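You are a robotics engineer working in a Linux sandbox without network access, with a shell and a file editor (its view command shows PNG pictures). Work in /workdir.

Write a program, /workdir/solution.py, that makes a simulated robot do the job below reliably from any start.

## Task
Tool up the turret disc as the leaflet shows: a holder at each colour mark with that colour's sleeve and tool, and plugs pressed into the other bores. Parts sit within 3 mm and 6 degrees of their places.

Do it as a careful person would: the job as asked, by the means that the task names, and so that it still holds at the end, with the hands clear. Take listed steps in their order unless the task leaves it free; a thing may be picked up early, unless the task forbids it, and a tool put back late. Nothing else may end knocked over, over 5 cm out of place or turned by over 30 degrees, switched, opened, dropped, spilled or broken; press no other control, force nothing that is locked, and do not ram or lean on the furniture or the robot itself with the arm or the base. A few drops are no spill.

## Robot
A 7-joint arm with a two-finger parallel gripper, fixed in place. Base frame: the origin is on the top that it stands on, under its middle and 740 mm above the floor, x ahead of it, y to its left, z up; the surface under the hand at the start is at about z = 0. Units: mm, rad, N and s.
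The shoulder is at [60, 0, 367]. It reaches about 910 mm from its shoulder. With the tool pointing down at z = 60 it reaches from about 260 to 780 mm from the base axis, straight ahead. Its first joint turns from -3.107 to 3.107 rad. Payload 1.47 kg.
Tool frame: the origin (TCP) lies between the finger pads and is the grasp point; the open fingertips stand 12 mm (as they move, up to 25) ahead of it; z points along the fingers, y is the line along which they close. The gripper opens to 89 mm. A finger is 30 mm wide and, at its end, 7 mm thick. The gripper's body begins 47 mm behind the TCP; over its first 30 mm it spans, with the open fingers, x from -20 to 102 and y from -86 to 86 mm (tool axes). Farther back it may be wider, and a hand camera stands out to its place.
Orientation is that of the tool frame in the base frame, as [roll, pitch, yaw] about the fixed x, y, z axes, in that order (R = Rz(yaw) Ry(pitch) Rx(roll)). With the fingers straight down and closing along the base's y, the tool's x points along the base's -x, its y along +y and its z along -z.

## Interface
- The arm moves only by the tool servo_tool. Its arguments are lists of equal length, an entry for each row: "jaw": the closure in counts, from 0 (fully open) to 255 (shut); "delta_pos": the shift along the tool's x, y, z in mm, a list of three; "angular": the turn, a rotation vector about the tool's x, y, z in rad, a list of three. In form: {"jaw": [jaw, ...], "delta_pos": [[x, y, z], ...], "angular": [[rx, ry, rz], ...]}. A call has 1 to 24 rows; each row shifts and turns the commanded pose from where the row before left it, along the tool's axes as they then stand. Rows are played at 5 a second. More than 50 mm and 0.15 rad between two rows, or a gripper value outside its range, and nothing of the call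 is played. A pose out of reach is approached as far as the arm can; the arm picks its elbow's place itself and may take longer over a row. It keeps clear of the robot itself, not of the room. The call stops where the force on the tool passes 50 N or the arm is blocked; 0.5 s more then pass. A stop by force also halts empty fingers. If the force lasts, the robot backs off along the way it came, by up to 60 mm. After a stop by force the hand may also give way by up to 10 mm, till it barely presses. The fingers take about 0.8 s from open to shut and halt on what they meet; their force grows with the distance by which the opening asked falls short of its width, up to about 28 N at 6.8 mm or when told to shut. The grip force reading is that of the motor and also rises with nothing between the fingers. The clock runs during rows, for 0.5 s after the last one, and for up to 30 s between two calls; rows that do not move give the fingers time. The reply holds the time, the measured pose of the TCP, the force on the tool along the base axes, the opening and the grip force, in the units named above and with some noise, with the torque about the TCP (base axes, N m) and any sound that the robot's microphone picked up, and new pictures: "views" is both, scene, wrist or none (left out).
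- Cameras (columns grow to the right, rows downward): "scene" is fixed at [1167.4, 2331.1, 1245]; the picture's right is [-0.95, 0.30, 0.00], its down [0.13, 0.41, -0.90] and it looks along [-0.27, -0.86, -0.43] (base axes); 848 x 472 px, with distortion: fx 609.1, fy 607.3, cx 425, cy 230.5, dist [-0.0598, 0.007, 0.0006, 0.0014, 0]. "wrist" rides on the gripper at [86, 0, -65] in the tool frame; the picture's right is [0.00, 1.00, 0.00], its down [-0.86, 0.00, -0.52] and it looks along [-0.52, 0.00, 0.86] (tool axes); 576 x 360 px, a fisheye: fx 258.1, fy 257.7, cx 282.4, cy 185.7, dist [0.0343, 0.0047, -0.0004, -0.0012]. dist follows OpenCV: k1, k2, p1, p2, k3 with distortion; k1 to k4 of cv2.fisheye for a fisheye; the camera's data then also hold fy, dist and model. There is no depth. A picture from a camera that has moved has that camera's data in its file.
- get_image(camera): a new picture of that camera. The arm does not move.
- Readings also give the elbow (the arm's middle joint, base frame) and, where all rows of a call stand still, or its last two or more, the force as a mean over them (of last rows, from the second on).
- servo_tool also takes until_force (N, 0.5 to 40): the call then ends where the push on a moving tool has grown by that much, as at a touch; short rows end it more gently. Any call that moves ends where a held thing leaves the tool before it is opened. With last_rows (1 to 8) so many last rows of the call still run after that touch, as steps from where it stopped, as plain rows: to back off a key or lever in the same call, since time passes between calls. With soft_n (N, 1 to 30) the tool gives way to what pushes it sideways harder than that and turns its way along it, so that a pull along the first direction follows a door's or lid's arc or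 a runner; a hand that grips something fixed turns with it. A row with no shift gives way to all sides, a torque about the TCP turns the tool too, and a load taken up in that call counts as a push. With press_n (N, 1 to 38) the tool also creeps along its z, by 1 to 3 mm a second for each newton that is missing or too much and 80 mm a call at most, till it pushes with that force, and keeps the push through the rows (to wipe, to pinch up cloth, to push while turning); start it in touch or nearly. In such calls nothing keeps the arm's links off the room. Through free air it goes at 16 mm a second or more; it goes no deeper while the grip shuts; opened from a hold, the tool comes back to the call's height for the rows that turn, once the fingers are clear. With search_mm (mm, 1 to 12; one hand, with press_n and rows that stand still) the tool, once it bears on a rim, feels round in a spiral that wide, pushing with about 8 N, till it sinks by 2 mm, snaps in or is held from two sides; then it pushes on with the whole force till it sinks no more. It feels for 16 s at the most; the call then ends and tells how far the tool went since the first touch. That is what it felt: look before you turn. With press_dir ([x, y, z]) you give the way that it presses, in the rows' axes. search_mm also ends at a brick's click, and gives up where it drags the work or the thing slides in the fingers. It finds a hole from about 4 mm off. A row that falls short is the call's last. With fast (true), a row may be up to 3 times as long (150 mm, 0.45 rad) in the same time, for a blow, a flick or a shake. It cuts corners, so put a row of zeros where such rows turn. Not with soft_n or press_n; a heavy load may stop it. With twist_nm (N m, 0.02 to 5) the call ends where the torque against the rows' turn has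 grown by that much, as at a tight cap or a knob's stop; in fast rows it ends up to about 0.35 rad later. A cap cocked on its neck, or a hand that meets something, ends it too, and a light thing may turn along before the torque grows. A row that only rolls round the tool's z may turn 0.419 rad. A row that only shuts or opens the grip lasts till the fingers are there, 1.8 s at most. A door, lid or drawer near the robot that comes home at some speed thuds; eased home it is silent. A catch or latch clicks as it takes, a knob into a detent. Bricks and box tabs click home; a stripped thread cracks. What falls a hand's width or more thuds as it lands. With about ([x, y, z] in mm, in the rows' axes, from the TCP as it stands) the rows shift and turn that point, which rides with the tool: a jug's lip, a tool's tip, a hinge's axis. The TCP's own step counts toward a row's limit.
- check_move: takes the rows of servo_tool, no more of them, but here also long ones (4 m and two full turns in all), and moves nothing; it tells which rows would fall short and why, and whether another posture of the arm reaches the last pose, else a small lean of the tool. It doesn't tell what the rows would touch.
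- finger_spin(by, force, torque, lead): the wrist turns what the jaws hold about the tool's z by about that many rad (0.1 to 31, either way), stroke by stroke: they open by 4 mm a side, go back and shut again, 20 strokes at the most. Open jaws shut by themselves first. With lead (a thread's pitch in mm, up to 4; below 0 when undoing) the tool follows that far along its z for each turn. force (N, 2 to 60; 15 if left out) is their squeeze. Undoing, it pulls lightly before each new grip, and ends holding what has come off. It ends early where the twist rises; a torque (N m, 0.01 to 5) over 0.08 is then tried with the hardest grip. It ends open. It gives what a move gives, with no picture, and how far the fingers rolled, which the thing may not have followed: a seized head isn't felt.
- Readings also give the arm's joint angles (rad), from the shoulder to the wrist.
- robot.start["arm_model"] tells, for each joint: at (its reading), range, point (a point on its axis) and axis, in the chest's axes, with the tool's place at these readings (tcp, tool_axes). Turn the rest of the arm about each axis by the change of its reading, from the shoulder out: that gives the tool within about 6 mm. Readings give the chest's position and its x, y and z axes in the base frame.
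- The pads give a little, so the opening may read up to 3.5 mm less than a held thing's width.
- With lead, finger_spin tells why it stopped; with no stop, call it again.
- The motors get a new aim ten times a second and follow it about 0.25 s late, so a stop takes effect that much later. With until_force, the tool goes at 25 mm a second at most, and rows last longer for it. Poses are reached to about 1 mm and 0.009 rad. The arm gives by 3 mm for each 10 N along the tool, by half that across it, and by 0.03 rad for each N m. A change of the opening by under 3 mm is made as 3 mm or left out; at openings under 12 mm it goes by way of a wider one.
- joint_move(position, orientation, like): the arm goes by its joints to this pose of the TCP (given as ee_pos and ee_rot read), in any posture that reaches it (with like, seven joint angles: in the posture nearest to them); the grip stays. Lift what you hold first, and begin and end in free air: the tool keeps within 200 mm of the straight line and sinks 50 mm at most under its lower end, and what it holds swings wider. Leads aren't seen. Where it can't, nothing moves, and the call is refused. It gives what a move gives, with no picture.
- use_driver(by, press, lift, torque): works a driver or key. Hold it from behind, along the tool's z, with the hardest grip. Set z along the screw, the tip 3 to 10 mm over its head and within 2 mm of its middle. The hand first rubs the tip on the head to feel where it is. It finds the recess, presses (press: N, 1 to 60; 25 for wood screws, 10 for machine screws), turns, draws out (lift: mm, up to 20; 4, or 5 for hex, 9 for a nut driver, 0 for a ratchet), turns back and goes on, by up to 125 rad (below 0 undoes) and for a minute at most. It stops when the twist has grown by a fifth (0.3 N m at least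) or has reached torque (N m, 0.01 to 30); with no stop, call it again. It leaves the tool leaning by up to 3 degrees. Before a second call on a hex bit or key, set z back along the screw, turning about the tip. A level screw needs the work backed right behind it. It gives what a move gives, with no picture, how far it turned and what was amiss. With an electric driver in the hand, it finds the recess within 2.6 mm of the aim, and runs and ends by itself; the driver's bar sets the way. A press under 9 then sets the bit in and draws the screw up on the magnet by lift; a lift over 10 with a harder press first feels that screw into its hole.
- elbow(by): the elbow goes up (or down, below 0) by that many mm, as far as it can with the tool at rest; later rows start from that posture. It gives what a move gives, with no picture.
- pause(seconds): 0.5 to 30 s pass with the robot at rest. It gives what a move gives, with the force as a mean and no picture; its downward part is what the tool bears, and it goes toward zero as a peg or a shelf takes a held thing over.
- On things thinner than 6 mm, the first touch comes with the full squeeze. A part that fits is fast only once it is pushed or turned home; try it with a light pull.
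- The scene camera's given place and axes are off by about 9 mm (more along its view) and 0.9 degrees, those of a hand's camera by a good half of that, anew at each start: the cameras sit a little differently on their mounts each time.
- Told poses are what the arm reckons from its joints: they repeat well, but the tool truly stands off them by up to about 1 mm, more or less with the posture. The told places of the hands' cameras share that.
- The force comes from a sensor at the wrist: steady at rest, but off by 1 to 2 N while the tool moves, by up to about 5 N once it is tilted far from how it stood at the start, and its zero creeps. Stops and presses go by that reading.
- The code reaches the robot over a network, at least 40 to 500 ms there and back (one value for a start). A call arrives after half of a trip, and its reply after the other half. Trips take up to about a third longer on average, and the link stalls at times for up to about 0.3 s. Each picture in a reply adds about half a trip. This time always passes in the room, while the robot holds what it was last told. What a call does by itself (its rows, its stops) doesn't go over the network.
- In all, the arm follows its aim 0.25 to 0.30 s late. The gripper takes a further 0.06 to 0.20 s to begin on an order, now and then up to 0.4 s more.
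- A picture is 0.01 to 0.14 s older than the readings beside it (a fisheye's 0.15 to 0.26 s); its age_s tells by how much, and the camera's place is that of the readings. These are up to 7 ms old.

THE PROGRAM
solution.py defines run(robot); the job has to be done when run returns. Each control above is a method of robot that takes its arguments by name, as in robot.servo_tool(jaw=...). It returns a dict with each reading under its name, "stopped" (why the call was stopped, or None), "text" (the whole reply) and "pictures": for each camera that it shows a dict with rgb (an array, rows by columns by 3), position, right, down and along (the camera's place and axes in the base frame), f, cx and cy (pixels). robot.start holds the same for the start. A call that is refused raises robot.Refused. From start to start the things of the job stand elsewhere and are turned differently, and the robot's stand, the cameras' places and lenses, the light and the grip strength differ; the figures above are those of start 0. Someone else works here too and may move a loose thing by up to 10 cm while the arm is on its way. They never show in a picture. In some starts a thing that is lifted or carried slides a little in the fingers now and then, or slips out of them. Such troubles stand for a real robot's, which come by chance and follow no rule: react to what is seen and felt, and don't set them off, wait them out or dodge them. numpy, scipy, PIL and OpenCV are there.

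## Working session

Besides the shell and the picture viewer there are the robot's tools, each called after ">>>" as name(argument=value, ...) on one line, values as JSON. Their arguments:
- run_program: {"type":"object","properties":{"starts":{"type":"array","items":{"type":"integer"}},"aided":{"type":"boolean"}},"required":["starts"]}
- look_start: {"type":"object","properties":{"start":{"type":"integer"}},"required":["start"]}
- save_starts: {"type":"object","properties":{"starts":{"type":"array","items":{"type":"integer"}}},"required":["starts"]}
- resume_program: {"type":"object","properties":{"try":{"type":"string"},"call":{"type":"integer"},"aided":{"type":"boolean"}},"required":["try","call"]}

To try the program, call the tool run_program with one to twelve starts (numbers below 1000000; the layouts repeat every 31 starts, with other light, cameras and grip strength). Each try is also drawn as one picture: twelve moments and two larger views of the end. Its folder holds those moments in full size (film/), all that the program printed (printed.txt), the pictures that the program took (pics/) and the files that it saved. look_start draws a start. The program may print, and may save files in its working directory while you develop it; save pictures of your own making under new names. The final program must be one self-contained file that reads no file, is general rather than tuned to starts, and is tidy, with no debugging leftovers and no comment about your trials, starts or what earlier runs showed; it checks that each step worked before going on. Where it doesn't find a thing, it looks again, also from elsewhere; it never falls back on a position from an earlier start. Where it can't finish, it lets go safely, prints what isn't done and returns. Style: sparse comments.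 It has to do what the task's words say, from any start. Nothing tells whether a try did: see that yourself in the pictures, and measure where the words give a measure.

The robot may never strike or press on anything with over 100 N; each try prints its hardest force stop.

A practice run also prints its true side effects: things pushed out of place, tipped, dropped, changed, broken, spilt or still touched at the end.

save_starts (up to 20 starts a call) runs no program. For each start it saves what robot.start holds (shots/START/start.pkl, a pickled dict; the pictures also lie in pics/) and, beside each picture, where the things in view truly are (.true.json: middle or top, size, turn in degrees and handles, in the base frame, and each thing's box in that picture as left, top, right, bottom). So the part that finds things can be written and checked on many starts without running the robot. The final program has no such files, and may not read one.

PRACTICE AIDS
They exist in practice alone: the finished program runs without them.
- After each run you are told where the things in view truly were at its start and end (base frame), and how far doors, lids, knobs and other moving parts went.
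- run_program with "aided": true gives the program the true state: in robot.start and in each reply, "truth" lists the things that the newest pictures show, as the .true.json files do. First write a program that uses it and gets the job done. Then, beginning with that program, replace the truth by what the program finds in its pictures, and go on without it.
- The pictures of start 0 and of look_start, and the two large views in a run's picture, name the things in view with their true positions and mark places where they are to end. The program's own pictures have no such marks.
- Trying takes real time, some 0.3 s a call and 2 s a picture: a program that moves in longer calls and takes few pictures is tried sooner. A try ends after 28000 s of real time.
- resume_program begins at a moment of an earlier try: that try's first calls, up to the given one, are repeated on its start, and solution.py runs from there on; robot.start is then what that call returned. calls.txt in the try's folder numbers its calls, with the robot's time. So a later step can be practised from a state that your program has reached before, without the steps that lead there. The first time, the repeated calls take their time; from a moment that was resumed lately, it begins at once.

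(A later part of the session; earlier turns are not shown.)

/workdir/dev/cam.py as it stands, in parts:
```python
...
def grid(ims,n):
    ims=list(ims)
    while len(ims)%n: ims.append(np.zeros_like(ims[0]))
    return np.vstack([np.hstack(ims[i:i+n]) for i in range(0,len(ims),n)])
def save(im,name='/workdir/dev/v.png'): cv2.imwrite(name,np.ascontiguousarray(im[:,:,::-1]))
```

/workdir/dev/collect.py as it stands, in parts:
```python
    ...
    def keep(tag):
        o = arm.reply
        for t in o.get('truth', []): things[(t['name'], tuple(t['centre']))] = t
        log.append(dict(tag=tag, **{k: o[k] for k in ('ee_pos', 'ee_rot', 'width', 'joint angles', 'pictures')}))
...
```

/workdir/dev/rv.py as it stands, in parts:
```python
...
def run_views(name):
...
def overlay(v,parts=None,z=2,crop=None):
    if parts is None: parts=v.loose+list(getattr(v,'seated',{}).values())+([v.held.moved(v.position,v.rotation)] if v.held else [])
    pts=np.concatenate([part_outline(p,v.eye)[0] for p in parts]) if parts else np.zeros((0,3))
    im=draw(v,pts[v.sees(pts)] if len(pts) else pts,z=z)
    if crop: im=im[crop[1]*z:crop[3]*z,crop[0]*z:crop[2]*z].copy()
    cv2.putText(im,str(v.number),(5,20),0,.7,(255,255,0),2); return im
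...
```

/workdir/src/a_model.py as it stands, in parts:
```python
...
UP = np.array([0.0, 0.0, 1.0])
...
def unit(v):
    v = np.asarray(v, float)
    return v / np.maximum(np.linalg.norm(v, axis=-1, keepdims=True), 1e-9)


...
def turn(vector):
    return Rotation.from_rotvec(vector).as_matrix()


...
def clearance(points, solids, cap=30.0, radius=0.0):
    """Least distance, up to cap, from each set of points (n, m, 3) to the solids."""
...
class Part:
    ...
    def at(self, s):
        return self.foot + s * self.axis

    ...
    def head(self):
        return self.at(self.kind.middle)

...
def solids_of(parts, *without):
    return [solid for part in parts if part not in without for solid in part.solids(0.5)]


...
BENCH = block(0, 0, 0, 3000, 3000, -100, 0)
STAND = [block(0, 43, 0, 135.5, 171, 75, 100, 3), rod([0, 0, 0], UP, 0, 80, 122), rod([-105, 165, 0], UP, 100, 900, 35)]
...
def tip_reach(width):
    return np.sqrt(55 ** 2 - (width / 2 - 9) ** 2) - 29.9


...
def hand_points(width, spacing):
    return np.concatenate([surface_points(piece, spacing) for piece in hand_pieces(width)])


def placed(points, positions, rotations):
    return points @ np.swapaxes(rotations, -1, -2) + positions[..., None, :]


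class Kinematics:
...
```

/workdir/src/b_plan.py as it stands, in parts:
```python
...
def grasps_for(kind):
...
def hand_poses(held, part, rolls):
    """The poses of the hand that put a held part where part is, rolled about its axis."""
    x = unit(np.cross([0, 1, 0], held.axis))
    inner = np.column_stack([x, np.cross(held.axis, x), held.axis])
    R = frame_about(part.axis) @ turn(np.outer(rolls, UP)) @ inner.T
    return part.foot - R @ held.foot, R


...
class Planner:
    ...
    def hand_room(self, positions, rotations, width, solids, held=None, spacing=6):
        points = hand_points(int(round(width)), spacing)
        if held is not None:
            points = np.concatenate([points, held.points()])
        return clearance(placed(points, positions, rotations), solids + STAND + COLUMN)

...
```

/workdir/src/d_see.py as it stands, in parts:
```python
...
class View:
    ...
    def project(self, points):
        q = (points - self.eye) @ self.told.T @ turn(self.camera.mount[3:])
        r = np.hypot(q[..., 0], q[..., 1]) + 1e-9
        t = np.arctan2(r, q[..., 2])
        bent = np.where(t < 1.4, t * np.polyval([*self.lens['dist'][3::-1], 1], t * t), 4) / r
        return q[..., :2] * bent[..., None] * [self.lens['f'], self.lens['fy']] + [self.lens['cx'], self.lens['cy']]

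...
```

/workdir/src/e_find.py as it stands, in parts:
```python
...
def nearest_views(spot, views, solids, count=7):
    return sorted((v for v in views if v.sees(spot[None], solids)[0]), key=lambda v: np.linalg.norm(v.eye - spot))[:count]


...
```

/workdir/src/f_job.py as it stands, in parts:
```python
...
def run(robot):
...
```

>>> run_program(starts=[79,113,85,64,46,83,56,62,78], aided=true)

```text
start 79: the program ran to its end; ended at 865 s after 455 calls; force stops 0; side effects: none; picture: runs/015_start79/film.png
truly, at the start (base frame, mm): tool holder middle [587.0, 262.0, 42.0], turned -135.0 degrees; red sleeve middle [232.0, -35.0, 19.0], turned 164.0 degrees; spot drill middle [255.0, -117.0, 51.0], turned -135.0 degrees; tool holder middle [531.0, 205.0, 42.0], turned -135.0 degrees; green sleeve middle [147.0, -126.0, 25.0], turned -135.0 degrees; reamer middle [216.0, -156.0, 66.0], turned -135.0 degrees; tool holder middle [706.0, 115.0, 36.0], turned 37.0 degrees; blue sleeve middle [108.0, -165.0, 25.0], turned -135.0 degrees; twist drill middle [177.0, -195.0, 69.0], turned -135.0 degrees; tool holder middle [573.0, 83.0, 36.0], turned -123.0 degrees; core drill middle [138.0, -234.0, 61.0], turned -135.0 degrees; blanking plug middle [591.0, 354.0, 12.0], turned 151.0 degrees; blanking plug middle [407.0, 370.0, 12.0], turned -118.0 degrees; blanking plug middle [345.0, 301.0, 12.0], turned -114.0 degrees; blanking plug middle [293.0, 221.0, 12.0], turned 168.0 degrees; leaflet middle [560.0, -187.0, 133.0], turned -127.0 degrees
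truly, at the end (base frame, mm): tool holder middle [314.0, 110.0, 66.0], turned -120.0 degrees; red sleeve middle [419.0, 6.0, 93.0], turned 109.0 degrees; spot drill middle [419.0, 6.0, 117.0], turned -106.0 degrees; tool holder middle [419.0, 110.0, 66.0], turned 155.0 degrees; green sleeve middle [314.0, 5.0, 93.0], turned 171.0 degrees; reamer middle [314.0, 6.0, 132.0], turned -85.0 degrees; tool holder middle [314.0, 6.0, 66.0], turned -13.0 degrees; blue sleeve middle [314.0, 110.0, 93.0], turned -13.0 degrees; twist drill middle [314.0, 110.0, 135.0], turned -41.0 degrees; tool holder middle [419.0, 6.0, 66.0], turned -83.0 degrees; core drill middle [418.0, 110.0, 127.0], turned -20.0 degrees; blanking plug middle [440.0, 58.0, 66.0], turned 95.0 degrees; blanking plug middle [366.0, 132.0, 66.0], turned -138.0 degrees; blanking plug middle [366.0, -16.0, 66.0], turned -164.0 degrees; blanking plug middle [292.0, 58.0, 66.0], turned 122.0 degrees; leaflet middle [560.0, -187.0, 133.0], turned -127.0 degrees
The disc is tooled up.

start 113: the program ran to its end; ended at 881 s after 462 calls; force stops 0; side effects: none; picture: runs/015_start113/film.png
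truly, at the start (base frame, mm): tool holder middle [539.0, 301.0, 36.0], turned 148.0 degrees; red sleeve middle [186.0, -87.0, 25.0], turned -135.0 degrees; spot drill middle [255.0, -117.0, 51.0], turned -135.0 degrees; tool holder middle [451.0, 197.0, 36.0], turned 34.0 degrees; green sleeve middle [147.0, -126.0, 25.0], turned -135.0 degrees; reamer middle [216.0, -156.0, 66.0], turned -135.0 degrees; tool holder middle [675.0, 170.0, 36.0], turned 173.0 degrees; twist drill middle [177.0, -195.0, 69.0], turned -135.0 degrees; tool holder middle [584.0, 152.0, 42.0], turned -135.0 degrees; core drill middle [138.0, -234.0, 61.0], turned -135.0 degrees; blanking plug middle [576.0, 412.0, 12.0], turned -97.0 degrees; blanking plug middle [354.0, 408.0, 12.0], turned 165.0 degrees; blanking plug middle [400.0, 343.0, 12.0], turned -11.0 degrees; blanking plug middle [320.0, 209.0, 12.0], turned -100.0 degrees; leaflet middle [547.0, -173.0, 133.0], turned -154.0 degrees
truly, at the end (base frame, mm): tool holder middle [314.0, 6.0, 66.0], turned 79.0 degrees; red sleeve middle [419.0, 6.0, 93.0], turned 12.0 degrees; spot drill middle [419.0, 6.0, 117.0], turned -105.0 degrees; tool holder middle [314.0, 110.0, 66.0], turned 50.0 degrees; green sleeve middle [314.0, 6.0, 93.0], turned -164.0 degrees; reamer middle [314.0, 6.0, 132.0], turned -85.0 degrees; tool holder middle [419.0, 110.0, 66.0], turned 102.0 degrees; blue sleeve middle [314.0, 110.0, 93.0], turned -42.0 degrees; twist drill middle [314.0, 110.0, 135.0], turned -41.0 degrees; tool holder middle [418.0, 6.0, 66.0], turned -105.0 degrees; core drill middle [419.0, 111.0, 127.0], turned -24.0 degrees; blanking plug middle [366.0, 132.0, 66.0], turned -118.0 degrees; blanking plug middle [366.0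, -16.0, 66.0], turned 105.0 degrees; blanking plug middle [292.0, 58.0, 66.0], turned -41.0 degrees; blanking plug middle [440.0, 58.0, 66.0], turned -159.0 degrees; leaflet middle [547.0, -173.0, 133.0], turned -154.0 degrees
The disc is tooled up.

start 85: the program ran to its end; ended at 1609 s after 739 calls; force stops 0; side effects: none; picture: runs/015_start85/film.png
truly, at the start (base frame, mm): tool holder middle [297.0, -623.0, 42.0], turned 135.0 degrees; red sleeve middle [6.0, -304.0, 16.0], turned 39.0 degrees; spot drill middle [-82.0, -290.0, 51.0], turned 135.0 degrees; tool holder middle [240.0, -566.0, 42.0], turned 135.0 degrees; green sleeve middle [-90.0, -182.0, 25.0], turned 135.0 degrees; reamer middle [-121.0, -251.0, 66.0], turned 135.0 degrees; tool holder middle [244.0, -676.0, 42.0], turned 135.0 degrees; blue sleeve middle [-129.0, -144.0, 25.0], turned 135.0 degrees; twist drill middle [-159.0, -213.0, 69.0], turned 135.0 degrees; tool holder middle [165.0, -525.0, 36.0], turned 157.0 degrees; core drill middle [-198.0, -174.0, 61.0], turned 135.0 degrees; blanking plug middle [456.0, -468.0, 12.0], turned 38.0 degrees; blanking plug middle [377.0, -558.0, 12.0], turned 114.0 degrees; blanking plug middle [236.0, -487.0, 12.0], turned -93.0 degrees; blanking plug middle [245.0, -274.0, 12.0], turned -102.0 degrees
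truly, at the end (base frame, mm): tool holder middle [41.0, -454.0, 66.0], turned 166.0 degrees; red sleeve middle [41.0, -455.0, 93.0], turned 166.0 degrees; spot drill middle [41.0, -455.0, 117.0], turned 161.0 degrees; tool holder middle [41.0, -350.0, 66.0], turned 75.0 degrees; green sleeve middle [41.0, -350.0, 93.0], turned 152.0 degrees; reamer middle [55.0, -256.0, 6.0], turned -89.0 degrees; tool holder middle [146.0, -454.0, 66.0], turned 78.0 degrees; blue sleeve middle [146.0, -349.0, 93.0], turned -19.0 degrees; twist drill middle [146.0, -349.0, 135.0], turned -173.0 degrees; tool holder middle [146.0, -349.0, 66.0], turned -179.0 degrees; core drill middle [146.0, -454.0, 127.0], turned -115.0 degrees; blanking plug middle [167.0, -402.0, 66.0], turned 18.0 degrees; blanking plug middle [93.0, -476.0, 66.0], turned 108.0 degrees; blanking plug middle [19.0, -402.0, 66.0], turned -78.0 degrees; blanking plug middle [93.0, -328.0, 66.0], turned -132.0 degrees
Trying again: the blanking plug is not where it was.
Trying again: the arm fell short.
Trying again: no reamer is to be seen.
Trying again: the reamer cannot be gripped where it is.
Trying again: the reamer cannot be gripped where it is.
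Trying again: the reamer cannot be gripped where it is.
Trying again: the reamer cannot be gripped where it is.
Stopped: the reamer could not be fitted.
Not done: reamer in bore 3

start 64: the program ran to its end; ended at 968 s after 476 calls; force stops 0; side effects: none; picture: runs/015_start64/film.png
truly, at the start (base frame, mm): tool holder middle [800.0, -181.0, 42.0], turned 180.0 degrees; red sleeve middle [382.0, -162.0, 27.0], turned -96.0 degrees; spot drill middle [297.0, -213.0, 51.0], turned 180.0 degrees; tool holder middle [720.0, -181.0, 42.0], turned 180.0 degrees; green sleeve middle [215.0, -143.0, 25.0], turned 180.0 degrees; reamer middle [242.0, -213.0, 66.0], turned 180.0 degrees; tool holder middle [775.0, -396.0, 36.0], turned -70.0 degrees; blue sleeve middle [160.0, -143.0, 25.0], turned 180.0 degrees; twist drill middle [187.0, -213.0, 69.0], turned 180.0 degrees; tool holder middle [670.0, -273.0, 36.0], turned -179.0 degrees; core drill middle [132.0, -213.0, 61.0], turned 180.0 degrees; blanking plug middle [858.0, -89.0, 12.0], turned 1.0 degrees; blanking plug middle [689.0, -119.0, 12.0], turned -80.0 degrees; blanking plug middle [638.0, 0.0, 12.0], turned 163.0 degrees; blanking plug middle [579.0, -8.0, 12.0], turned -158.0 degrees
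truly, at the end (base frame, mm): tool holder middle [500.0, -94.0, 66.0], turned -175.0 degrees; red sleeve middle [501.0, -242.0, 93.0], turned -126.0 degrees; spot drill middle [501.0, -242.0, 117.0], turned -170.0 degrees; tool holder middle [500.0, -242.0, 66.0], turned -170.0 degrees; green sleeve middle [426.0, -168.0, 93.0], turned -137.0 degrees; reamer middle [426.0, -168.0, 132.0], turned -158.0 degrees; tool holder middle [426.0, -168.0, 66.0], turned 80.0 degrees; blue sleeve middle [500.0, -94.0, 93.0], turned 56.0 degrees; twist drill middle [500.0, -94.0, 135.0], turned 179.0 degrees; tool holder middle [574.0, -168.0, 66.0], turned 120.0 degrees; core drill middle [574.0, -168.0, 127.0], turned -180.0 degrees; blanking plug middle [552.0, -220.0, 66.0], turned 1.0 degrees; blanking plug middle [552.0, -116.0, 66.0], turned -4.0 degrees; blanking plug middle [448.0, -116.0, 66.0], turned 149.0 degrees; blanking plug middle [448.0, -220.0, 66.0], turned 172.0 degrees; leaflet middle [413.0, -434.0, 133.0], turned 176.0 degrees
Trying again: the tool holder is not where it was.
The disc is tooled up.

start 46: the program ran to its end; ended at 1012 s after 508 calls; force stops 0; side effects: none; picture: runs/015_start46/film.png
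truly, at the start (base frame, mm): tool holder middle [550.0, -281.0, 42.0], turned 180.0 degrees; spot drill middle [47.0, -313.0, 51.0], turned 180.0 degrees; tool holder middle [470.0, -281.0, 42.0], turned 180.0 degrees; green sleeve middle [-35.0, -243.0, 25.0], turned 180.0 degrees; reamer middle [-8.0, -313.0, 66.0], turned 180.0 degrees; tool holder middle [603.0, -373.0, 36.0], turned 34.0 degrees; twist drill middle [-63.0, -313.0, 69.0], turned 180.0 degrees; tool holder middle [470.0, -356.0, 42.0], turned 180.0 degrees; core drill middle [-118.0, -313.0, 61.0], turned 180.0 degrees; blanking plug middle [732.0, -325.0, 12.0], turned 112.0 degrees; blanking plug middle [600.0, -125.0, 12.0], turned 24.0 degrees; blanking plug middle [425.0, -52.0, 12.0], turned -180.0 degrees; blanking plug middle [280.0, -45.0, 12.0], turned 172.0 degrees
truly, at the end (base frame, mm): tool holder middle [324.0, -268.0, 66.0], turned 123.0 degrees; red sleeve middle [104.0, -299.0, 12.0], turned 134.0 degrees; spot drill middle [47.0, -313.0, 51.0], turned 180.0 degrees; tool holder middle [250.0, -342.0, 66.0], turned -147.0 degrees; green sleeve middle [176.0, -268.0, 93.0], turned -116.0 degrees; reamer middle [-8.0, -313.0, 66.0], turned 180.0 degrees; tool holder middle [250.0, -194.0, 66.0], turned 70.0 degrees; blue sleeve middle [250.0, -194.0, 93.0], turned -113.0 degrees; twist drill middle [-63.0, -313.0, 69.0], turned 180.0 degrees; tool holder middle [176.0, -268.0, 66.0], turned 137.0 degrees; core drill middle [-118.0, -313.0, 61.0], turned 180.0 degrees; blanking plug middle [302.0, -320.0, 66.0], turned 92.0 degrees; blanking plug middle [198.0, -216.0, 66.0], turned -16.0 degrees; blanking plug middle [198.0, -320.0, 66.0], turned 125.0 degrees; blanking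 plug middle [302.0, -216.0, 66.0], turned 148.0 degrees; leaflet middle [357.0, -565.0, 133.0], turned 169.0 degrees
Trying again: the red sleeve cannot be gripped where it is.
Trying again: the red sleeve cannot be gripped where it is.
Trying again: the red sleeve cannot be gripped where it is.
Trying again: the red sleeve cannot be gripped where it is.
Trying again: the red sleeve cannot be gripped where it is.
Trying again: the red sleeve cannot be gripped where it is.
Stopped: the red sleeve could not be fitted.
Not done: red sleeve in bore 1, core drill in bore 7, twist drill in bore 5, reamer in bore 3, spot drill in bore 1

start 83: the program ran to its end; ended at 990 s after 539 calls; force stops 0; side effects: none; picture: runs/015_start83/film.png
truly, at the start (base frame, mm): tool holder middle [280.0, 550.0, 42.0], turned -90.0 degrees; red sleeve middle [318.0, 115.0, 12.0], turned 141.0 degrees; spot drill middle [313.0, 48.0, 51.0], turned -90.0 degrees; tool holder middle [280.0, 470.0, 42.0], turned -90.0 degrees; green sleeve middle [243.0, -35.0, 25.0], turned -90.0 degrees; reamer middle [313.0, -7.0, 66.0], turned -90.0 degrees; tool holder middle [492.0, 567.0, 36.0], turned 31.0 degrees; blue sleeve middle [243.0, -90.0, 25.0], turned -90.0 degrees; twist drill middle [313.0, -63.0, 69.0], turned -90.0 degrees; tool holder middle [363.0, 419.0, 36.0], turned -44.0 degrees; core drill middle [313.0, -117.0, 61.0], turned -90.0 degrees; blanking plug middle [30.0, 498.0, 12.0], turned -173.0 degrees; blanking plug middle [155.0, 550.0, 12.0], turned 176.0 degrees; blanking plug middle [38.0, 420.0, 12.0], turned 141.0 degrees; blanking plug middle [118.0, 273.0, 12.0], turned 133.0 degrees; leaflet middle [573.0, 293.0, 133.0], turned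 -101.0 degrees
truly, at the end (base frame, mm): tool holder middle [268.0, 324.0, 66.0], turned -103.0 degrees; red sleeve middle [318.0, 115.0, 12.0], turned 141.0 degrees; spot drill middle [313.0, 48.0, 51.0], turned -90.0 degrees; tool holder middle [268.0, 176.0, 66.0], turned -150.0 degrees; green sleeve middle [268.0, 176.0, 93.0], turned 63.0 degrees; reamer middle [313.0, -7.0, 66.0], turned -90.0 degrees; tool holder middle [194.0, 250.0, 66.0], turned 62.0 degrees; blue sleeve middle [194.0, 250.0, 93.0], turned 4.0 degrees; twist drill middle [313.0, -63.0, 69.0], turned -90.0 degrees; tool holder middle [342.0, 250.0, 66.0], turned -14.0 degrees; core drill middle [313.0, -117.0, 61.0], turned -90.0 degrees; blanking plug middle [216.0, 198.0, 66.0], turned 143.0 degrees; blanking plug middle [216.0, 302.0, 66.0], turned 161.0 degrees; blanking plug middle [320.0, 198.0, 66.0], turned 81.0 degrees; blanking plug middle [320.0, 302.0, 66.0], turned 129.0 degrees; leaflet middle [573.0, 293.0, 133.0], turned -101.0 degrees
Trying again: the arm fell short.
Trying again: the red sleeve cannot be gripped where it is.
Trying again: the red sleeve cannot be gripped where it is.
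Trying again: the red sleeve cannot be gripped where it is.
Trying again: the red sleeve cannot be gripped where it is.
Trying again: the red sleeve cannot be gripped where it is.
Trying again: the red sleeve cannot be gripped where it is.
Stopped: the red sleeve could not be fitted.
Not done: red sleeve in bore 1, core drill in bore 7, twist drill in bore 5, reamer in bore 3, spot drill in bore 1

start 56: the program ran to its end; ended at 928 s after 486 calls; force stops 0; side effects: none; picture: runs/015_start56/film.png
truly, at the start (base frame, mm): tool holder middle [587.0, 262.0, 42.0], turned -135.0 degrees; red sleeve middle [190.0, 92.0, 19.0], turned 113.0 degrees; spot drill middle [255.0, -117.0, 51.0], turned -135.0 degrees; tool holder middle [531.0, 205.0, 42.0], turned -135.0 degrees; green sleeve middle [147.0, -126.0, 25.0], turned -135.0 degrees; reamer middle [216.0, -156.0, 66.0], turned -135.0 degrees; tool holder middle [640.0, 209.0, 42.0], turned -135.0 degrees; blue sleeve middle [108.0, -165.0, 25.0], turned -135.0 degrees; twist drill middle [177.0, -195.0, 69.0], turned -135.0 degrees; tool holder middle [656.0, 130.0, 36.0], turned -85.0 degrees; core drill middle [138.0, -234.0, 61.0], turned -135.0 degrees; blanking plug middle [344.0, 396.0, 12.0], turned 124.0 degrees; blanking plug middle [353.0, 304.0, 12.0], turned 110.0 degrees; blanking plug middle [411.0, 335.0, 12.0], turned 136.0 degrees; blanking plug middle [490.0, 276.0, 12.0], turned -73.0 degrees
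truly, at the end (base frame, mm): tool holder middle [314.0, 110.0, 66.0], turned -120.0 degrees; red sleeve middle [419.0, 6.0, 93.0], turned -68.0 degrees; spot drill middle [419.0, 6.0, 117.0], turned -105.0 degrees; tool holder middle [419.0, 110.0, 66.0], turned 156.0 degrees; green sleeve middle [314.0, 6.0, 93.0], turned -53.0 degrees; reamer middle [314.0, 6.0, 132.0], turned -87.0 degrees; tool holder middle [314.0, 6.0, 66.0], turned -173.0 degrees; blue sleeve middle [314.0, 110.0, 93.0], turned -10.0 degrees; twist drill middle [314.0, 110.0, 135.0], turned -41.0 degrees; tool holder middle [419.0, 6.0, 66.0], turned -15.0 degrees; core drill middle [419.0, 110.0, 127.0], turned -21.0 degrees; blanking plug middle [366.0, -16.0, 66.0], turned 64.0 degrees; blanking plug middle [366.0, 132.0, 66.0], turned 89.0 degrees; blanking plug middle [292.0, 58.0, 66.0], turned 106.0 degrees; blanking plug middle [440.0, 58.0, 66.0], turned -25.0 degrees; leaflet middle [529.0, -186.0, 133.0], turned -150.0 degrees
The disc is tooled up.

start 62: the program ran to its end; ended at 920 s after 474 calls; force stops 0; side effects: none; picture: runs/015_start62/film.png
truly, at the start (base frame, mm): tool holder middle [658.0, 262.0, 42.0], turned -135.0 degrees; red sleeve middle [360.0, -71.0, 12.0], turned 2.0 degrees; spot drill middle [326.0, -117.0, 51.0], turned -135.0 degrees; tool holder middle [539.0, 215.0, 36.0], turned -2.0 degrees; green sleeve middle [218.0, -126.0, 25.0], turned -135.0 degrees; reamer middle [287.0, -156.0, 66.0], turned -135.0 degrees; tool holder middle [711.0, 209.0, 42.0], turned -135.0 degrees; blue sleeve middle [179.0, -165.0, 25.0], turned -135.0 degrees; twist drill middle [248.0, -195.0, 69.0], turned -135.0 degrees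; tool holder middle [620.0, 93.0, 36.0], turned 85.0 degrees; core drill middle [209.0, -234.0, 61.0], turned -135.0 degrees; blanking plug middle [449.0, 414.0, 12.0], turned 5.0 degrees; blanking plug middle [454.0, 339.0, 12.0], turned 51.0 degrees; blanking plug middle [563.0, 307.0, 12.0], turned -142.0 degrees; blanking plug middle [371.0, 193.0, 12.0], turned -52.0 degrees; leaflet middle [647.0, -153.0, 133.0], turned -132.0 degrees
truly, at the end (base frame, mm): tool holder middle [385.0, 110.0, 66.0], turned -128.0 degrees; red sleeve middle [360.0, -71.0, 12.0], turned 2.0 degrees; spot drill middle [326.0, -117.0, 51.0], turned -135.0 degrees; tool holder middle [490.0, 6.0, 66.0], turned 8.0 degrees; green sleeve middle [385.0, 6.0, 93.0], turned -130.0 degrees; reamer middle [287.0, -156.0, 66.0], turned -135.0 degrees; tool holder middle [385.0, 6.0, 66.0], turned -170.0 degrees; blue sleeve middle [385.0, 110.0, 93.0], turned -61.0 degrees; twist drill middle [248.0, -195.0, 69.0], turned -135.0 degrees; tool holder middle [489.0, 110.0, 66.0], turned 45.0 degrees; core drill middle [209.0, -234.0, 61.0], turned -135.0 degrees; blanking plug middle [437.0, -16.0, 66.0], turned -45.0 degrees; blanking plug middle [363.0, 58.0, 66.0], turned 21.0 degrees; blanking plug middle [437.0, 132.0, 66.0], turned -151.0 degrees; blanking plug middle [511.0, 58.0, 66.0], turned -3.0 degrees; leaflet middle [647.0, -153.0, 133.0], turned -132.0 degrees
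Trying again: the red sleeve cannot be gripped where it is.
Trying again: the red sleeve cannot be gripped where it is.
Trying again: the red sleeve cannot be gripped where it is.
Trying again: the red sleeve cannot be gripped where it is.
Trying again: the red sleeve cannot be gripped where it is.
Trying again: the red sleeve cannot be gripped where it is.
Stopped: the red sleeve could not be fitted.
Not done: red sleeve in bore 1, core drill in bore 7, twist drill in bore 5, reamer in bore 3, spot drill in bore 1

start 78: the program ran to its end; ended at 1149 s after 582 calls; force stops 0; side effects: none; picture: runs/015_start78/film.png
truly, at the start (base frame, mm): tool holder middle [580.0, -175.0, 36.0], turned 32.0 degrees; red sleeve middle [117.0, -316.0, 12.0], turned -166.0 degrees; spot drill middle [47.0, -313.0, 51.0], turned 180.0 degrees; tool holder middle [470.0, -281.0, 42.0], turned 180.0 degrees; green sleeve middle [-35.0, -243.0, 25.0], turned 180.0 degrees; reamer middle [-8.0, -313.0, 66.0], turned 180.0 degrees; tool holder middle [610.0, -385.0, 36.0], turned 158.0 degrees; blue sleeve middle [-90.0, -243.0, 25.0], turned 180.0 degrees; twist drill middle [-63.0, -313.0, 69.0], turned 180.0 degrees; tool holder middle [470.0, -356.0, 42.0], turned 180.0 degrees; core drill middle [-118.0, -313.0, 61.0], turned 180.0 degrees; blanking plug middle [619.0, -98.0, 12.0], turned 80.0 degrees; blanking plug middle [506.0, -170.0, 12.0], turned 11.0 degrees; blanking plug middle [357.0, -184.0, 12.0], turned 22.0 degrees; blanking plug middle [287.0, -134.0, 12.0], turned 88.0 degrees
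truly, at the end (base frame, mm): tool holder middle [250.0, -342.0, 66.0], turned 47.0 degrees; red sleeve middle [117.0, -316.0, 12.0], turned -166.0 degrees; spot drill middle [47.0, -313.0, 51.0], turned 180.0 degrees; tool holder middle [250.0, -194.0, 66.0], turned -149.0 degrees; green sleeve middle [176.0, -268.0, 93.0], turned -158.0 degrees; reamer middle [-8.0, -313.0, 66.0], turned 180.0 degrees; tool holder middle [324.0, -268.0, 66.0], turned 110.0 degrees; blue sleeve middle [250.0, -194.0, 93.0], turned -101.0 degrees; twist drill middle [-63.0, -313.0, 69.0], turned 180.0 degrees; tool holder middle [176.0, -268.0, 66.0], turned 135.0 degrees; core drill middle [-118.0, -313.0, 61.0], turned 180.0 degrees; blanking plug middle [198.0, -320.0, 66.0], turned -5.0 degrees; blanking plug middle [198.0, -216.0, 66.0], turned -28.0 degrees; blanking plug middle [302.0, -320.0, 66.0], turned -78.0 degrees; blanking plug middle [302.0, -216.0, 66.0], turned 138.0 degrees; leaflet middle [205.0, -552.0, 133.0], turned -177.0 degrees
Trying again: the green sleeve is not in the fingers.
Trying again: the red sleeve cannot be gripped where it is.
Trying again: the red sleeve cannot be gripped where it is.
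Trying again: the red sleeve cannot be gripped where it is.
Trying again: the red sleeve cannot be gripped where it is.
Trying again: the red sleeve cannot be gripped where it is.
Trying again: the red sleeve cannot be gripped where it is.
Stopped: the red sleeve could not be fitted.
Not done: red sleeve in bore 1, core drill in bore 7, twist drill in bore 5, reamer in bore 3, spot drill in bore 1
```

```bash
cd /workdir/dev && cat > best.py <<'EOF'
# best.py name run...: crops of the nearest views of a part
from rv import *
ims=[]
for r in sys.argv[2:]:
    d,vs=run_views(r)
    v0=[v for v in vs if any(p.kind.name==sys.argv[1] for p in v.loose)][-1]; p=[p for p in v0.loose if p.kind.name==sys.argv[1]][0]
    print(r,p.foot,p.axis)
    sol=d['fix']+STAND
    for v in nearest_views(p.head,[v for v in vs[-20:]],sol,3):
        u=v.project(p.head).astype(int); x0=int(np.clip(u[0]-67,0,576-135)); y0=int(np.clip(u[1]-50,0,260))
        ims.append(overlay(v,[p],z=4,crop=(x0,y0,x0+135,y0+100)))
cam.save(cam.grid(ims,3))
EOF
python3 best.py "red sleeve" 015_start46 015_start83 015_start62 015_start78
```

```text
015_start46 [ 121.38 -291.64    9.5 ] [-0.9  -0.43  0.1 ]
015_start83 [300.87 104.84   9.5 ] [0.82 0.57 0.1 ]
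015_start62 [359.98 -52.25   9.5 ] [ 0.05 -0.99  0.1 ]
015_start78 [ 116.41 -297.08    9.5 ] [ 0.22 -0.97  0.1 ]
```

View /workdir/dev/v.png

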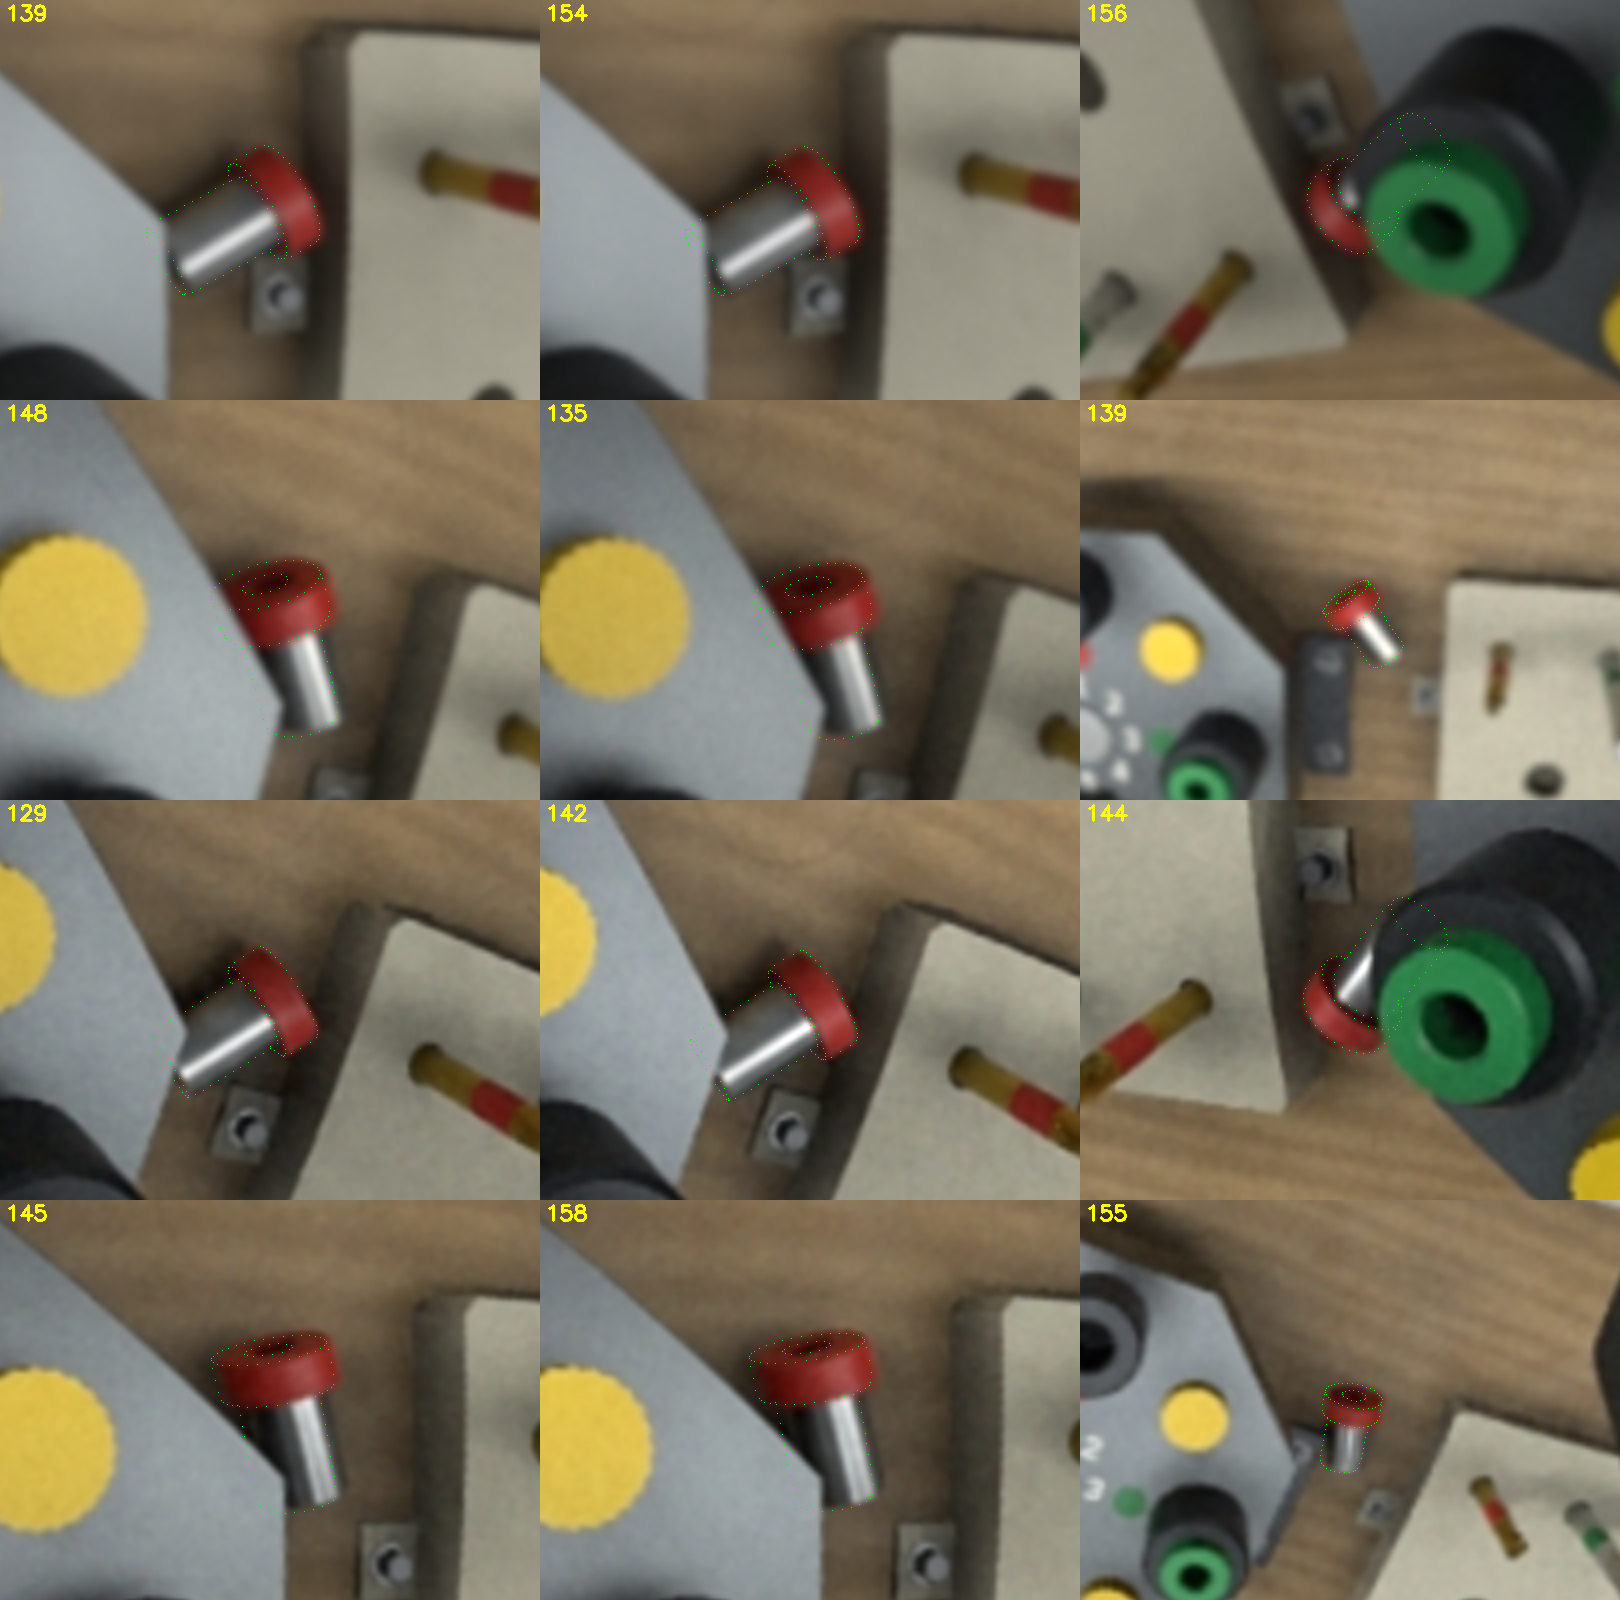

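```bash
cd /workdir/dev && cat > lie.py <<'EOF'
from rv import *
for r in sys.argv[1:]:
    d,vs=run_views(r); pl=Planner(Kinematics(d['start']))
    v0=[v for v in vs if len(v.loose)>=14][0]
    p=[p for p in v0.loose if p.kind.name=='red sleeve'][0]
    print(r,p.foot,p.axis)
    for label,others in (('start',[q for q in v0.loose if q is not p]),('no spot',[q for q in v0.loose if q is not p and q.kind.name!='spot drill'])):
        sol=d['fix']+solids_of(others); res=[]
        for g in grasps_for(p.kind):
            rolls=np.radians([s*90+t for s in (-1,1) for t in range(-24,25,4)])
            P,R=hand_poses(g.held,p,rolls); keep=R[:,2,2]<0.15
            if not keep.any(): continue
            P,R,ro=P[keep],R[keep],rolls[keep]
            low=clearance(placed(hand_points(35,16),P,R),[BENCH]); k=low>0.7
            if not k.any(): continue
            room=pl.hand_room(P[k],R[k],35,sol,spacing=6)
            for a,b,c in zip(room,ro[k],R[k]): res.append((round(a,1),round(np.degrees(np.arctan2(g.held.axis[0],-g.held.axis[2]))),round(np.degrees(b)),g.held.head.round(0).tolist()))
        res.sort(reverse=True); print('  ',label,res[:4])
        # lengthwise
        res=[]
        mid=p.at(19)
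        for sgn in (1,-1):
          y=unit(p.axis*[1,1,0])*sgn
          for dy in (0,-0.15,0.15):
           for lean in np.radians(np.arange(-60,61,6)):
            yy=turn(dy*UP)@y
            R=np.column_stack([np.cross(yy,-UP),yy,-UP])@turn([0,lean,0])
            for x in (-8,0,8):
              for depth in (0,4,8):
                P=mid-R@[x,0,tip_reach(38)-depth]
                if clearance(placed(hand_points(46,16),P[None],R[None]),[BENCH])[0]>0.7:
                    res.append((round(pl.hand_room(P[None],R[None],46,sol,spacing=6)[0],1),sgn,dy,round(np.degrees(lean)),x,depth))
        res.sort(reverse=True); print('     lengthwise',res[:4])
EOF
export OMP_NUM_THREADS=1; python3 lie.py 015_start46 015_start83 014_start3 > f1.txt 2>&1 & python3 lie.py 015_start62 015_start78 015_start85 > f2.txt 2>&1; wait; cat f1.txt f2.txt | sed 's/np.float64//g'
```

```text
015_start46 [ 120.89 -290.54    9.5 ] [-0.88 -0.45  0.1 ]
   start [((0.7), 75, 70, [10.0, 0.0, 21.0]), ((0.7), -75, -110, [-10.0, 0.0, 21.0]), ((0.2), 75, 74, [10.0, 0.0, 21.0]), ((0.2), -75, -106, [-10.0, 0.0, 21.0])]
     lengthwise [((-4.0), 1, 0, 6, -8, 0), ((-4.0), -1, 0, -6, 8, 0), ((-4.2), 1, 0.15, 6, -8, 0), ((-4.2), -1, 0.15, -6, 8, 0)]
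   no spot [((0.7), 75, 70, [10.0, 0.0, 21.0]), ((0.7), -75, -110, [-10.0, 0.0, 21.0]), ((0.2), 75, 74, [10.0, 0.0, 21.0]), ((0.2), -75, -106, [-10.0, 0.0, 21.0])]
     lengthwise [((-4.0), 1, 0.15, 6, -8, 0), ((-4.0), 1, 0, 6, -8, 0), ((-4.0), 1, -0.15, 6, -8, 0), ((-4.0), -1, 0.15, -6, 8, 0)]
015_start83 [300.23 105.63   9.5 ] [0.83 0.54 0.1 ]
   start [((0.7), 75, 110, [10.0, 0.0, 21.0]), ((0.7), -75, -70, [-10.0, 0.0, 21.0]), ((0.4), 90, 110, [-6.0, 0.0, 21.0]), ((0.4), -90, -70, [6.0, 0.0, 21.0])]
     lengthwise [((5.9), 1, 0.15, 6, 0, 0), ((5.9), -1, 0.15, -6, 0, 0), ((5.6), 1, 0, 12, 0, 0), ((5.6), -1, 0, -12, 0, 0)]
   no spot [((0.7), 75, 110, [10.0, 0.0, 21.0]), ((0.7), -75, -70, [-10.0, 0.0, 21.0]), ((0.4), 90, 110, [-6.0, 0.0, 21.0]), ((0.4), -90, -70, [6.0, 0.0, 21.0])]
     lengthwise [((7.6), 1, 0, 30, -8, 0), ((7.6), -1, 0, -30, 8, 0), ((7.4), 1, 0, 24, -8, 0), ((7.4), -1, 0, -24, 8, 0)]
014_start3 [ 220.84 -192.37    9.5 ] [-0.99  0.04  0.1 ]
   start [((3.7), 75, 98, [10.0, 0.0, 21.0]), ((3.7), -75, -82, [-10.0, 0.0, 21.0]), ((3.6), 75, 102, [10.0, 0.0, 21.0]), ((3.6), -75, -78, [-10.0, 0.0, 21.0])]
     lengthwise [((-5.4), 1, 0, 0, 8, 0), ((-5.4), 1, 0, -6, 8, 0), ((-5.4), 1, 0, -12, 8, 0), ((-5.4), -1, 0, 12, -8, 0)]
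   no spot [((3.7), 75, 98, [10.0, 0.0, 21.0]), ((3.7), -75, -82, [-10.0, 0.0, 21.0]), ((3.6), 75, 102, [10.0, 0.0, 21.0]), ((3.6), -75, -78, [-10.0, 0.0, 21.0])]
     lengthwise [((-5.4), 1, 0, 0, 8, 0), ((-5.4), 1, 0, -6, 8, 0), ((-5.4), 1, 0, -12, 8, 0), ((-5.4), -1, 0, 12, -8, 0)]
015_start62 [359.8 -52.4   9.5] [ 0.06 -0.99  0.1 ]
   start [((-0.8), 75, 70, [10.0, 0.0, 21.0]), ((-0.8), -75, -110, [-10.0, 0.0, 21.0]), ((-1.1), 75, 74, [10.0, 0.0, 21.0]), ((-1.1), -75, -106, [-10.0, 0.0, 21.0])]
     lengthwise [((1.0), 1, 0.15, 12, -8, 0), ((1.0), -1, 0.15, -12, 8, 0), ((0.2), 1, 0.15, 6, -8, 0), ((0.2), 1, 0, 6, -8, 0)]
   no spot [((-0.8), 75, 70, [10.0, 0.0, 21.0]), ((-0.8), -75, -110, [-10.0, 0.0, 21.0]), ((-1.1), 75, 74, [10.0, 0.0, 21.0]), ((-1.1), -75, -106, [-10.0, 0.0, 21.0])]
     lengthwise [((1.8), 1, 0.15, 18, -8, 0), ((1.8), -1, 0.15, -18, 8, 0), ((1.0), 1, 0.15, 12, -8, 0), ((1.0), -1, 0.15, -12, 8, 0)]
015_start78 [ 116.03 -297.29    9.5 ] [ 0.21 -0.97  0.1 ]
   start [((5.2), 75, 102, [-10.0, 0.0, 21.0]), ((5.2), -75, -78, [10.0, 0.0, 21.0]), ((4.4), 90, 106, [-10.0, 0.0, 21.0]), ((4.4), -90, -74, [10.0, 0.0, 21.0])]
     lengthwise [((3.7), 1, 0.15, 12, 8, 0), ((3.7), -1, 0.15, -12, -8, 0), ((3.5), 1, 0.15, 6, 8, 0), ((3.5), -1, 0.15, -6, -8, 0)]
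   no spot [((5.6), 90, 110, [-10.0, 0.0, 21.0]), ((5.6), -90, -70, [10.0, 0.0, 21.0]), ((5.2), 75, 102, [-10.0, 0.0, 21.0]), ((5.2), -75, -78, [10.0, 0.0, 21.0])]
     lengthwise [((4.2), 1, 0.15, 24, -8, 0), ((4.2), -1, 0.15, -24, 8, 0), ((4.1), 1, 0.15, 30, -8, 0), ((4.1), 1, 0.15, 18, 8, 0)]
015_start85 [ -10.54 -294.24   10.54] [ 0.76 -0.56  0.32]
   start [((4.6), 75, 90, [10.0, 0.0, 21.0]), ((4.6), -75, -90, [-10.0, 0.0, 21.0]), ((3.3), 75, 94, [10.0, 0.0, 21.0]), ((3.3), -75, -86, [-10.0, 0.0, 21.0])]
     lengthwise [((-7.0), 1, 0.15, -42, -8, 0), ((-7.0), -1, 0.15, 42, 8, 0), ((-7.3), 1, 0.15, -36, -8, 0), ((-7.3), -1, 0.15, 60, 0, 0)]
   no spot [((4.6), 75, 90, [10.0, 0.0, 21.0]), ((4.6), -75, -90, [-10.0, 0.0, 21.0]), ((3.3), 75, 94, [10.0, 0.0, 21.0]), ((3.3), -75, -86, [-10.0, 0.0, 21.0])]
     lengthwise [((-7.0), 1, 0.15, -42, -8, 0), ((-7.0), -1, 0.15, 42, 8, 0), ((-7.3), 1, 0.15, -36, -8, 0), ((-7.3), -1, 0.15, 60, 0, 0)]
```

```bash
cd /workdir && sed -n '/STEP reamer/,$p' runs/015_start85/log.txt | cut -c1-330 | head -50; grep -h "!! expect_at" -B3 runs/015_start{85,83}/log.txt | cut -c1-520 | head -12
```

```text
 509 1066.8 == STEP reamer 2
 509 1066.8 pick reamer f[-121.3 -251.     6. ] a[0. 0. 1.] s0.85 
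        held reamer f[  0.   0. 114.] a[ 0.  0. -1.] s0.00 short 0.0 cost 0.5 
        pick yaw -125 tz [ 0.  0. -1.] w 26 lift 26 c 0.4 q [-2.2 -0.   0.   2.8 -0.   0.4 -0. ] out [0. 0. 1.] away [0. 0. 1.] 
        put  yaw -95 tz [ 0.  0. -1.] w 26 lift 48 c 0.1 q [-1.6 -0.1  0.   2.7 -0.   0.6  0. ] out [0. 0. 1.] away [0. 0. 1.]
 513 1073.5   refit v126 reamer [ 0.4 -0.   0. ] ang 0.0 0.75
 516 1079.0   refit v127 reamer [ 0.3 -0.3  0. ] ang 0.0 0.78
 522 1091.6   held v128 dfoot [-5.3  0.3 11.6] dhead [-6.5  0.1 11.6] ang 1.3 0.89 w 11.6 0s
 524 1094.8   held v129 dfoot [ 0.  -0.4 -0.2] dhead [-0.2 -0.4 -0.2] ang 0.2 0.89 w 11.6 0s
 524 1094.8   drift v129 [0.1 0.3 0.1]
 526 1099.2   held v130 dfoot [ 0.3 -0.1  0. ] dhead [ 0.2 -0.1  0. ] ang 0.2 0.86 w 11.6 0s
 526 1099.2   drift v130 [ 0.1 -0.   0.1]
 528 1103.1     stop: stopped in row 9: the force on the tool changed by as much as was asked; the commanded pose now lies on the ro [] [  41.4 -357.7  226.5] F [0.1 0.5 0.5] w 11.6
 528 1103.1   inserted foot [ 1.1 -0.6 29.1] F [0.1 0.5 0.5]
 529 1104.7     stop:  ['heard: thud'] [  41.3 -357.7  226.4] F [0.1 0.5 0. ] w 26.0
 531 1109.1   drift v131 [-0.2  0.3 -0.1]
 531 1109.1   seen proud -2.4 v131
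 531 1109.1 fit done 60s
 531 1109.1 == STEP spot drill 0
 531 1109.1 pick spot drill f[ -81.8 -289.6    6. ] a[0. 0. 1.] s0.73 
        held spot drill f[ 0.  0. 83.] a[ 0.  0. -1.] s0.00 short 0.0 cost 0.5 
        pick yaw -115 tz [ 0.  0. -1.] w 24 lift 26 c 0.4 q [-2.   0.1  0.   2.8 -0.   0.2 -0. ] out [0. 0. 1.] away [0. 0. 1.] 
        put  yaw -90 tz [ 0.  0. -1.] w 24 lift 48 c 0.1 q [-1.6  0.2  0.   2.3 -0.   0.6 -0. ] out [0. 0. 1.] away [0. 0. 1.]
 534 1114.2   refit v132 spot drill [0.4 0.2 0. ] ang 0.0 0.71
 537 1119.4   refit v133 spot drill [-0.  -0.6  0. ] ang 0.0 0.73
 543 1132.2   held v134 dfoot [-0.8  0.1 -0.2] dhead [-0.4  0.1 -0.2] ang -0.4 0.83 w 10.0 0s
 543 1132.2   drift v134 [ 0.4 -0.5  0.4]
 545 1136.8   held v135 dfoot [ 0.3 -0.   0.2] dhead [ 0.3 -0.   0.2] ang 0.1 0.83 w 10.0 0s
 545 1136.8   drift v135 [-0.  -0.1  0.6]
 547 1142.6   inserted foot [ 0.1 -1.1 -0.1] F [0.  2.8 6.2]
 550 1149.1   drift v136 [ 0.2 -0.1  0.5]
 550 1149.1   seen proud -0.8 v136
 550 1149.1 fit done 55s
 561 1171.2 review 14
 561 1171.2 == STEP reamer 2
 561 1171.2   !! fit no reamer is to be seen
 561 1171.2 SURVEY
 596 1238.5 review 14
 596 1238.5 loose 16s True 15 
        reamer f[  -5.8 -256.2    2.4] a[0.999 0.042 0.006] s0.73
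 596 1238.5 == STEP reamer 2
 596 1238.5   !! fit the reamer cannot be gripped where it is
 596 1238.5 SURVEY
 631 1322.6 review 14
 631 1322.6 loose 21s True 15 
        reamer f[  -4.9 -259.3    6. ] a[0.999 0.052 0.   ] s0.77
 631 1322.6 == STEP reamer 2
 631 1322.6   !! fit the reamer cannot be gripped where it is
 631 1322.6 SURVEY
 666 1410.1 review 14
 411  884.9   refit v106 red sleeve [-0.6 -0.8  0. ] ang 1.0 0.95
 413  889.3     stop:  ["out of reach, approached as far as the arm can: row 9 (row 9: the arm would meet the robot's body; short by 5.0 mm and 0.0 rad)"] [ 311.6 -337.6   38.4] F [ 0.3 -0.3 -0.3] w 42.8
 413  889.3     miss [ 0.8 -0.1 -9.8] q [-2.29  1.92  0.82  2.59 -0.3  -1.39 -1.62] time: 889.3 | ee_pos: [311.6, -337.6, 38.4] | ee_rot: [-3.138, -1.063, -0.932] | contact_force: [0.3, -0.3, -0.3] | moment: [-0.01, -0.02, 0.0] | width: 42.8 | grasp_force: 0.0 | joint angles: [-2.286, 1.918, 0.822, 2.588, -0.302, -1.389, -1.618] | elbow: [-84.1, -223.9, 234.0] | out of reach, approached as far as th
 413  889.3   !! expect_at the arm fell short
--
 294  536.7   refit v66 green sleeve [ 0.2 -0.2  0. ] ang 0.0 0.81
 314  561.4     stop:  ['out of reach, approached as far as the arm can: row 1 (row 1: joint 6, 7 at its end (1 is at the shoulder); short by 13.0 mm and 0.087 rad)'] [285.6 192.8 227.1] F [ 1.3  0.7 -0.7] w 27.5
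 314  561.4     miss [-17.7 -18.8 -10.8] q [ 2.6  -1.62 -1.18  2.55  1.8  -1.65 -3.06] time: 561.4 | ee_pos: [285.6, 192.8, 227.1] | ee_rot: [3.082, -0.179, 1.953] | contact_force: [1.3, 0.7, -0.7] | moment: [-0.11, 0.19, 0.05] | width: 27.5 | grasp_force: 28.2 | joint angles: [2.599, -1.616, -1.176, 2.553, 1.805, -1.651, -3.061] | elbow: [336.0, -110.0, 374.0] | out of reach, approached as far as the 
 314  561.4   !! expect_at the arm fell short
```

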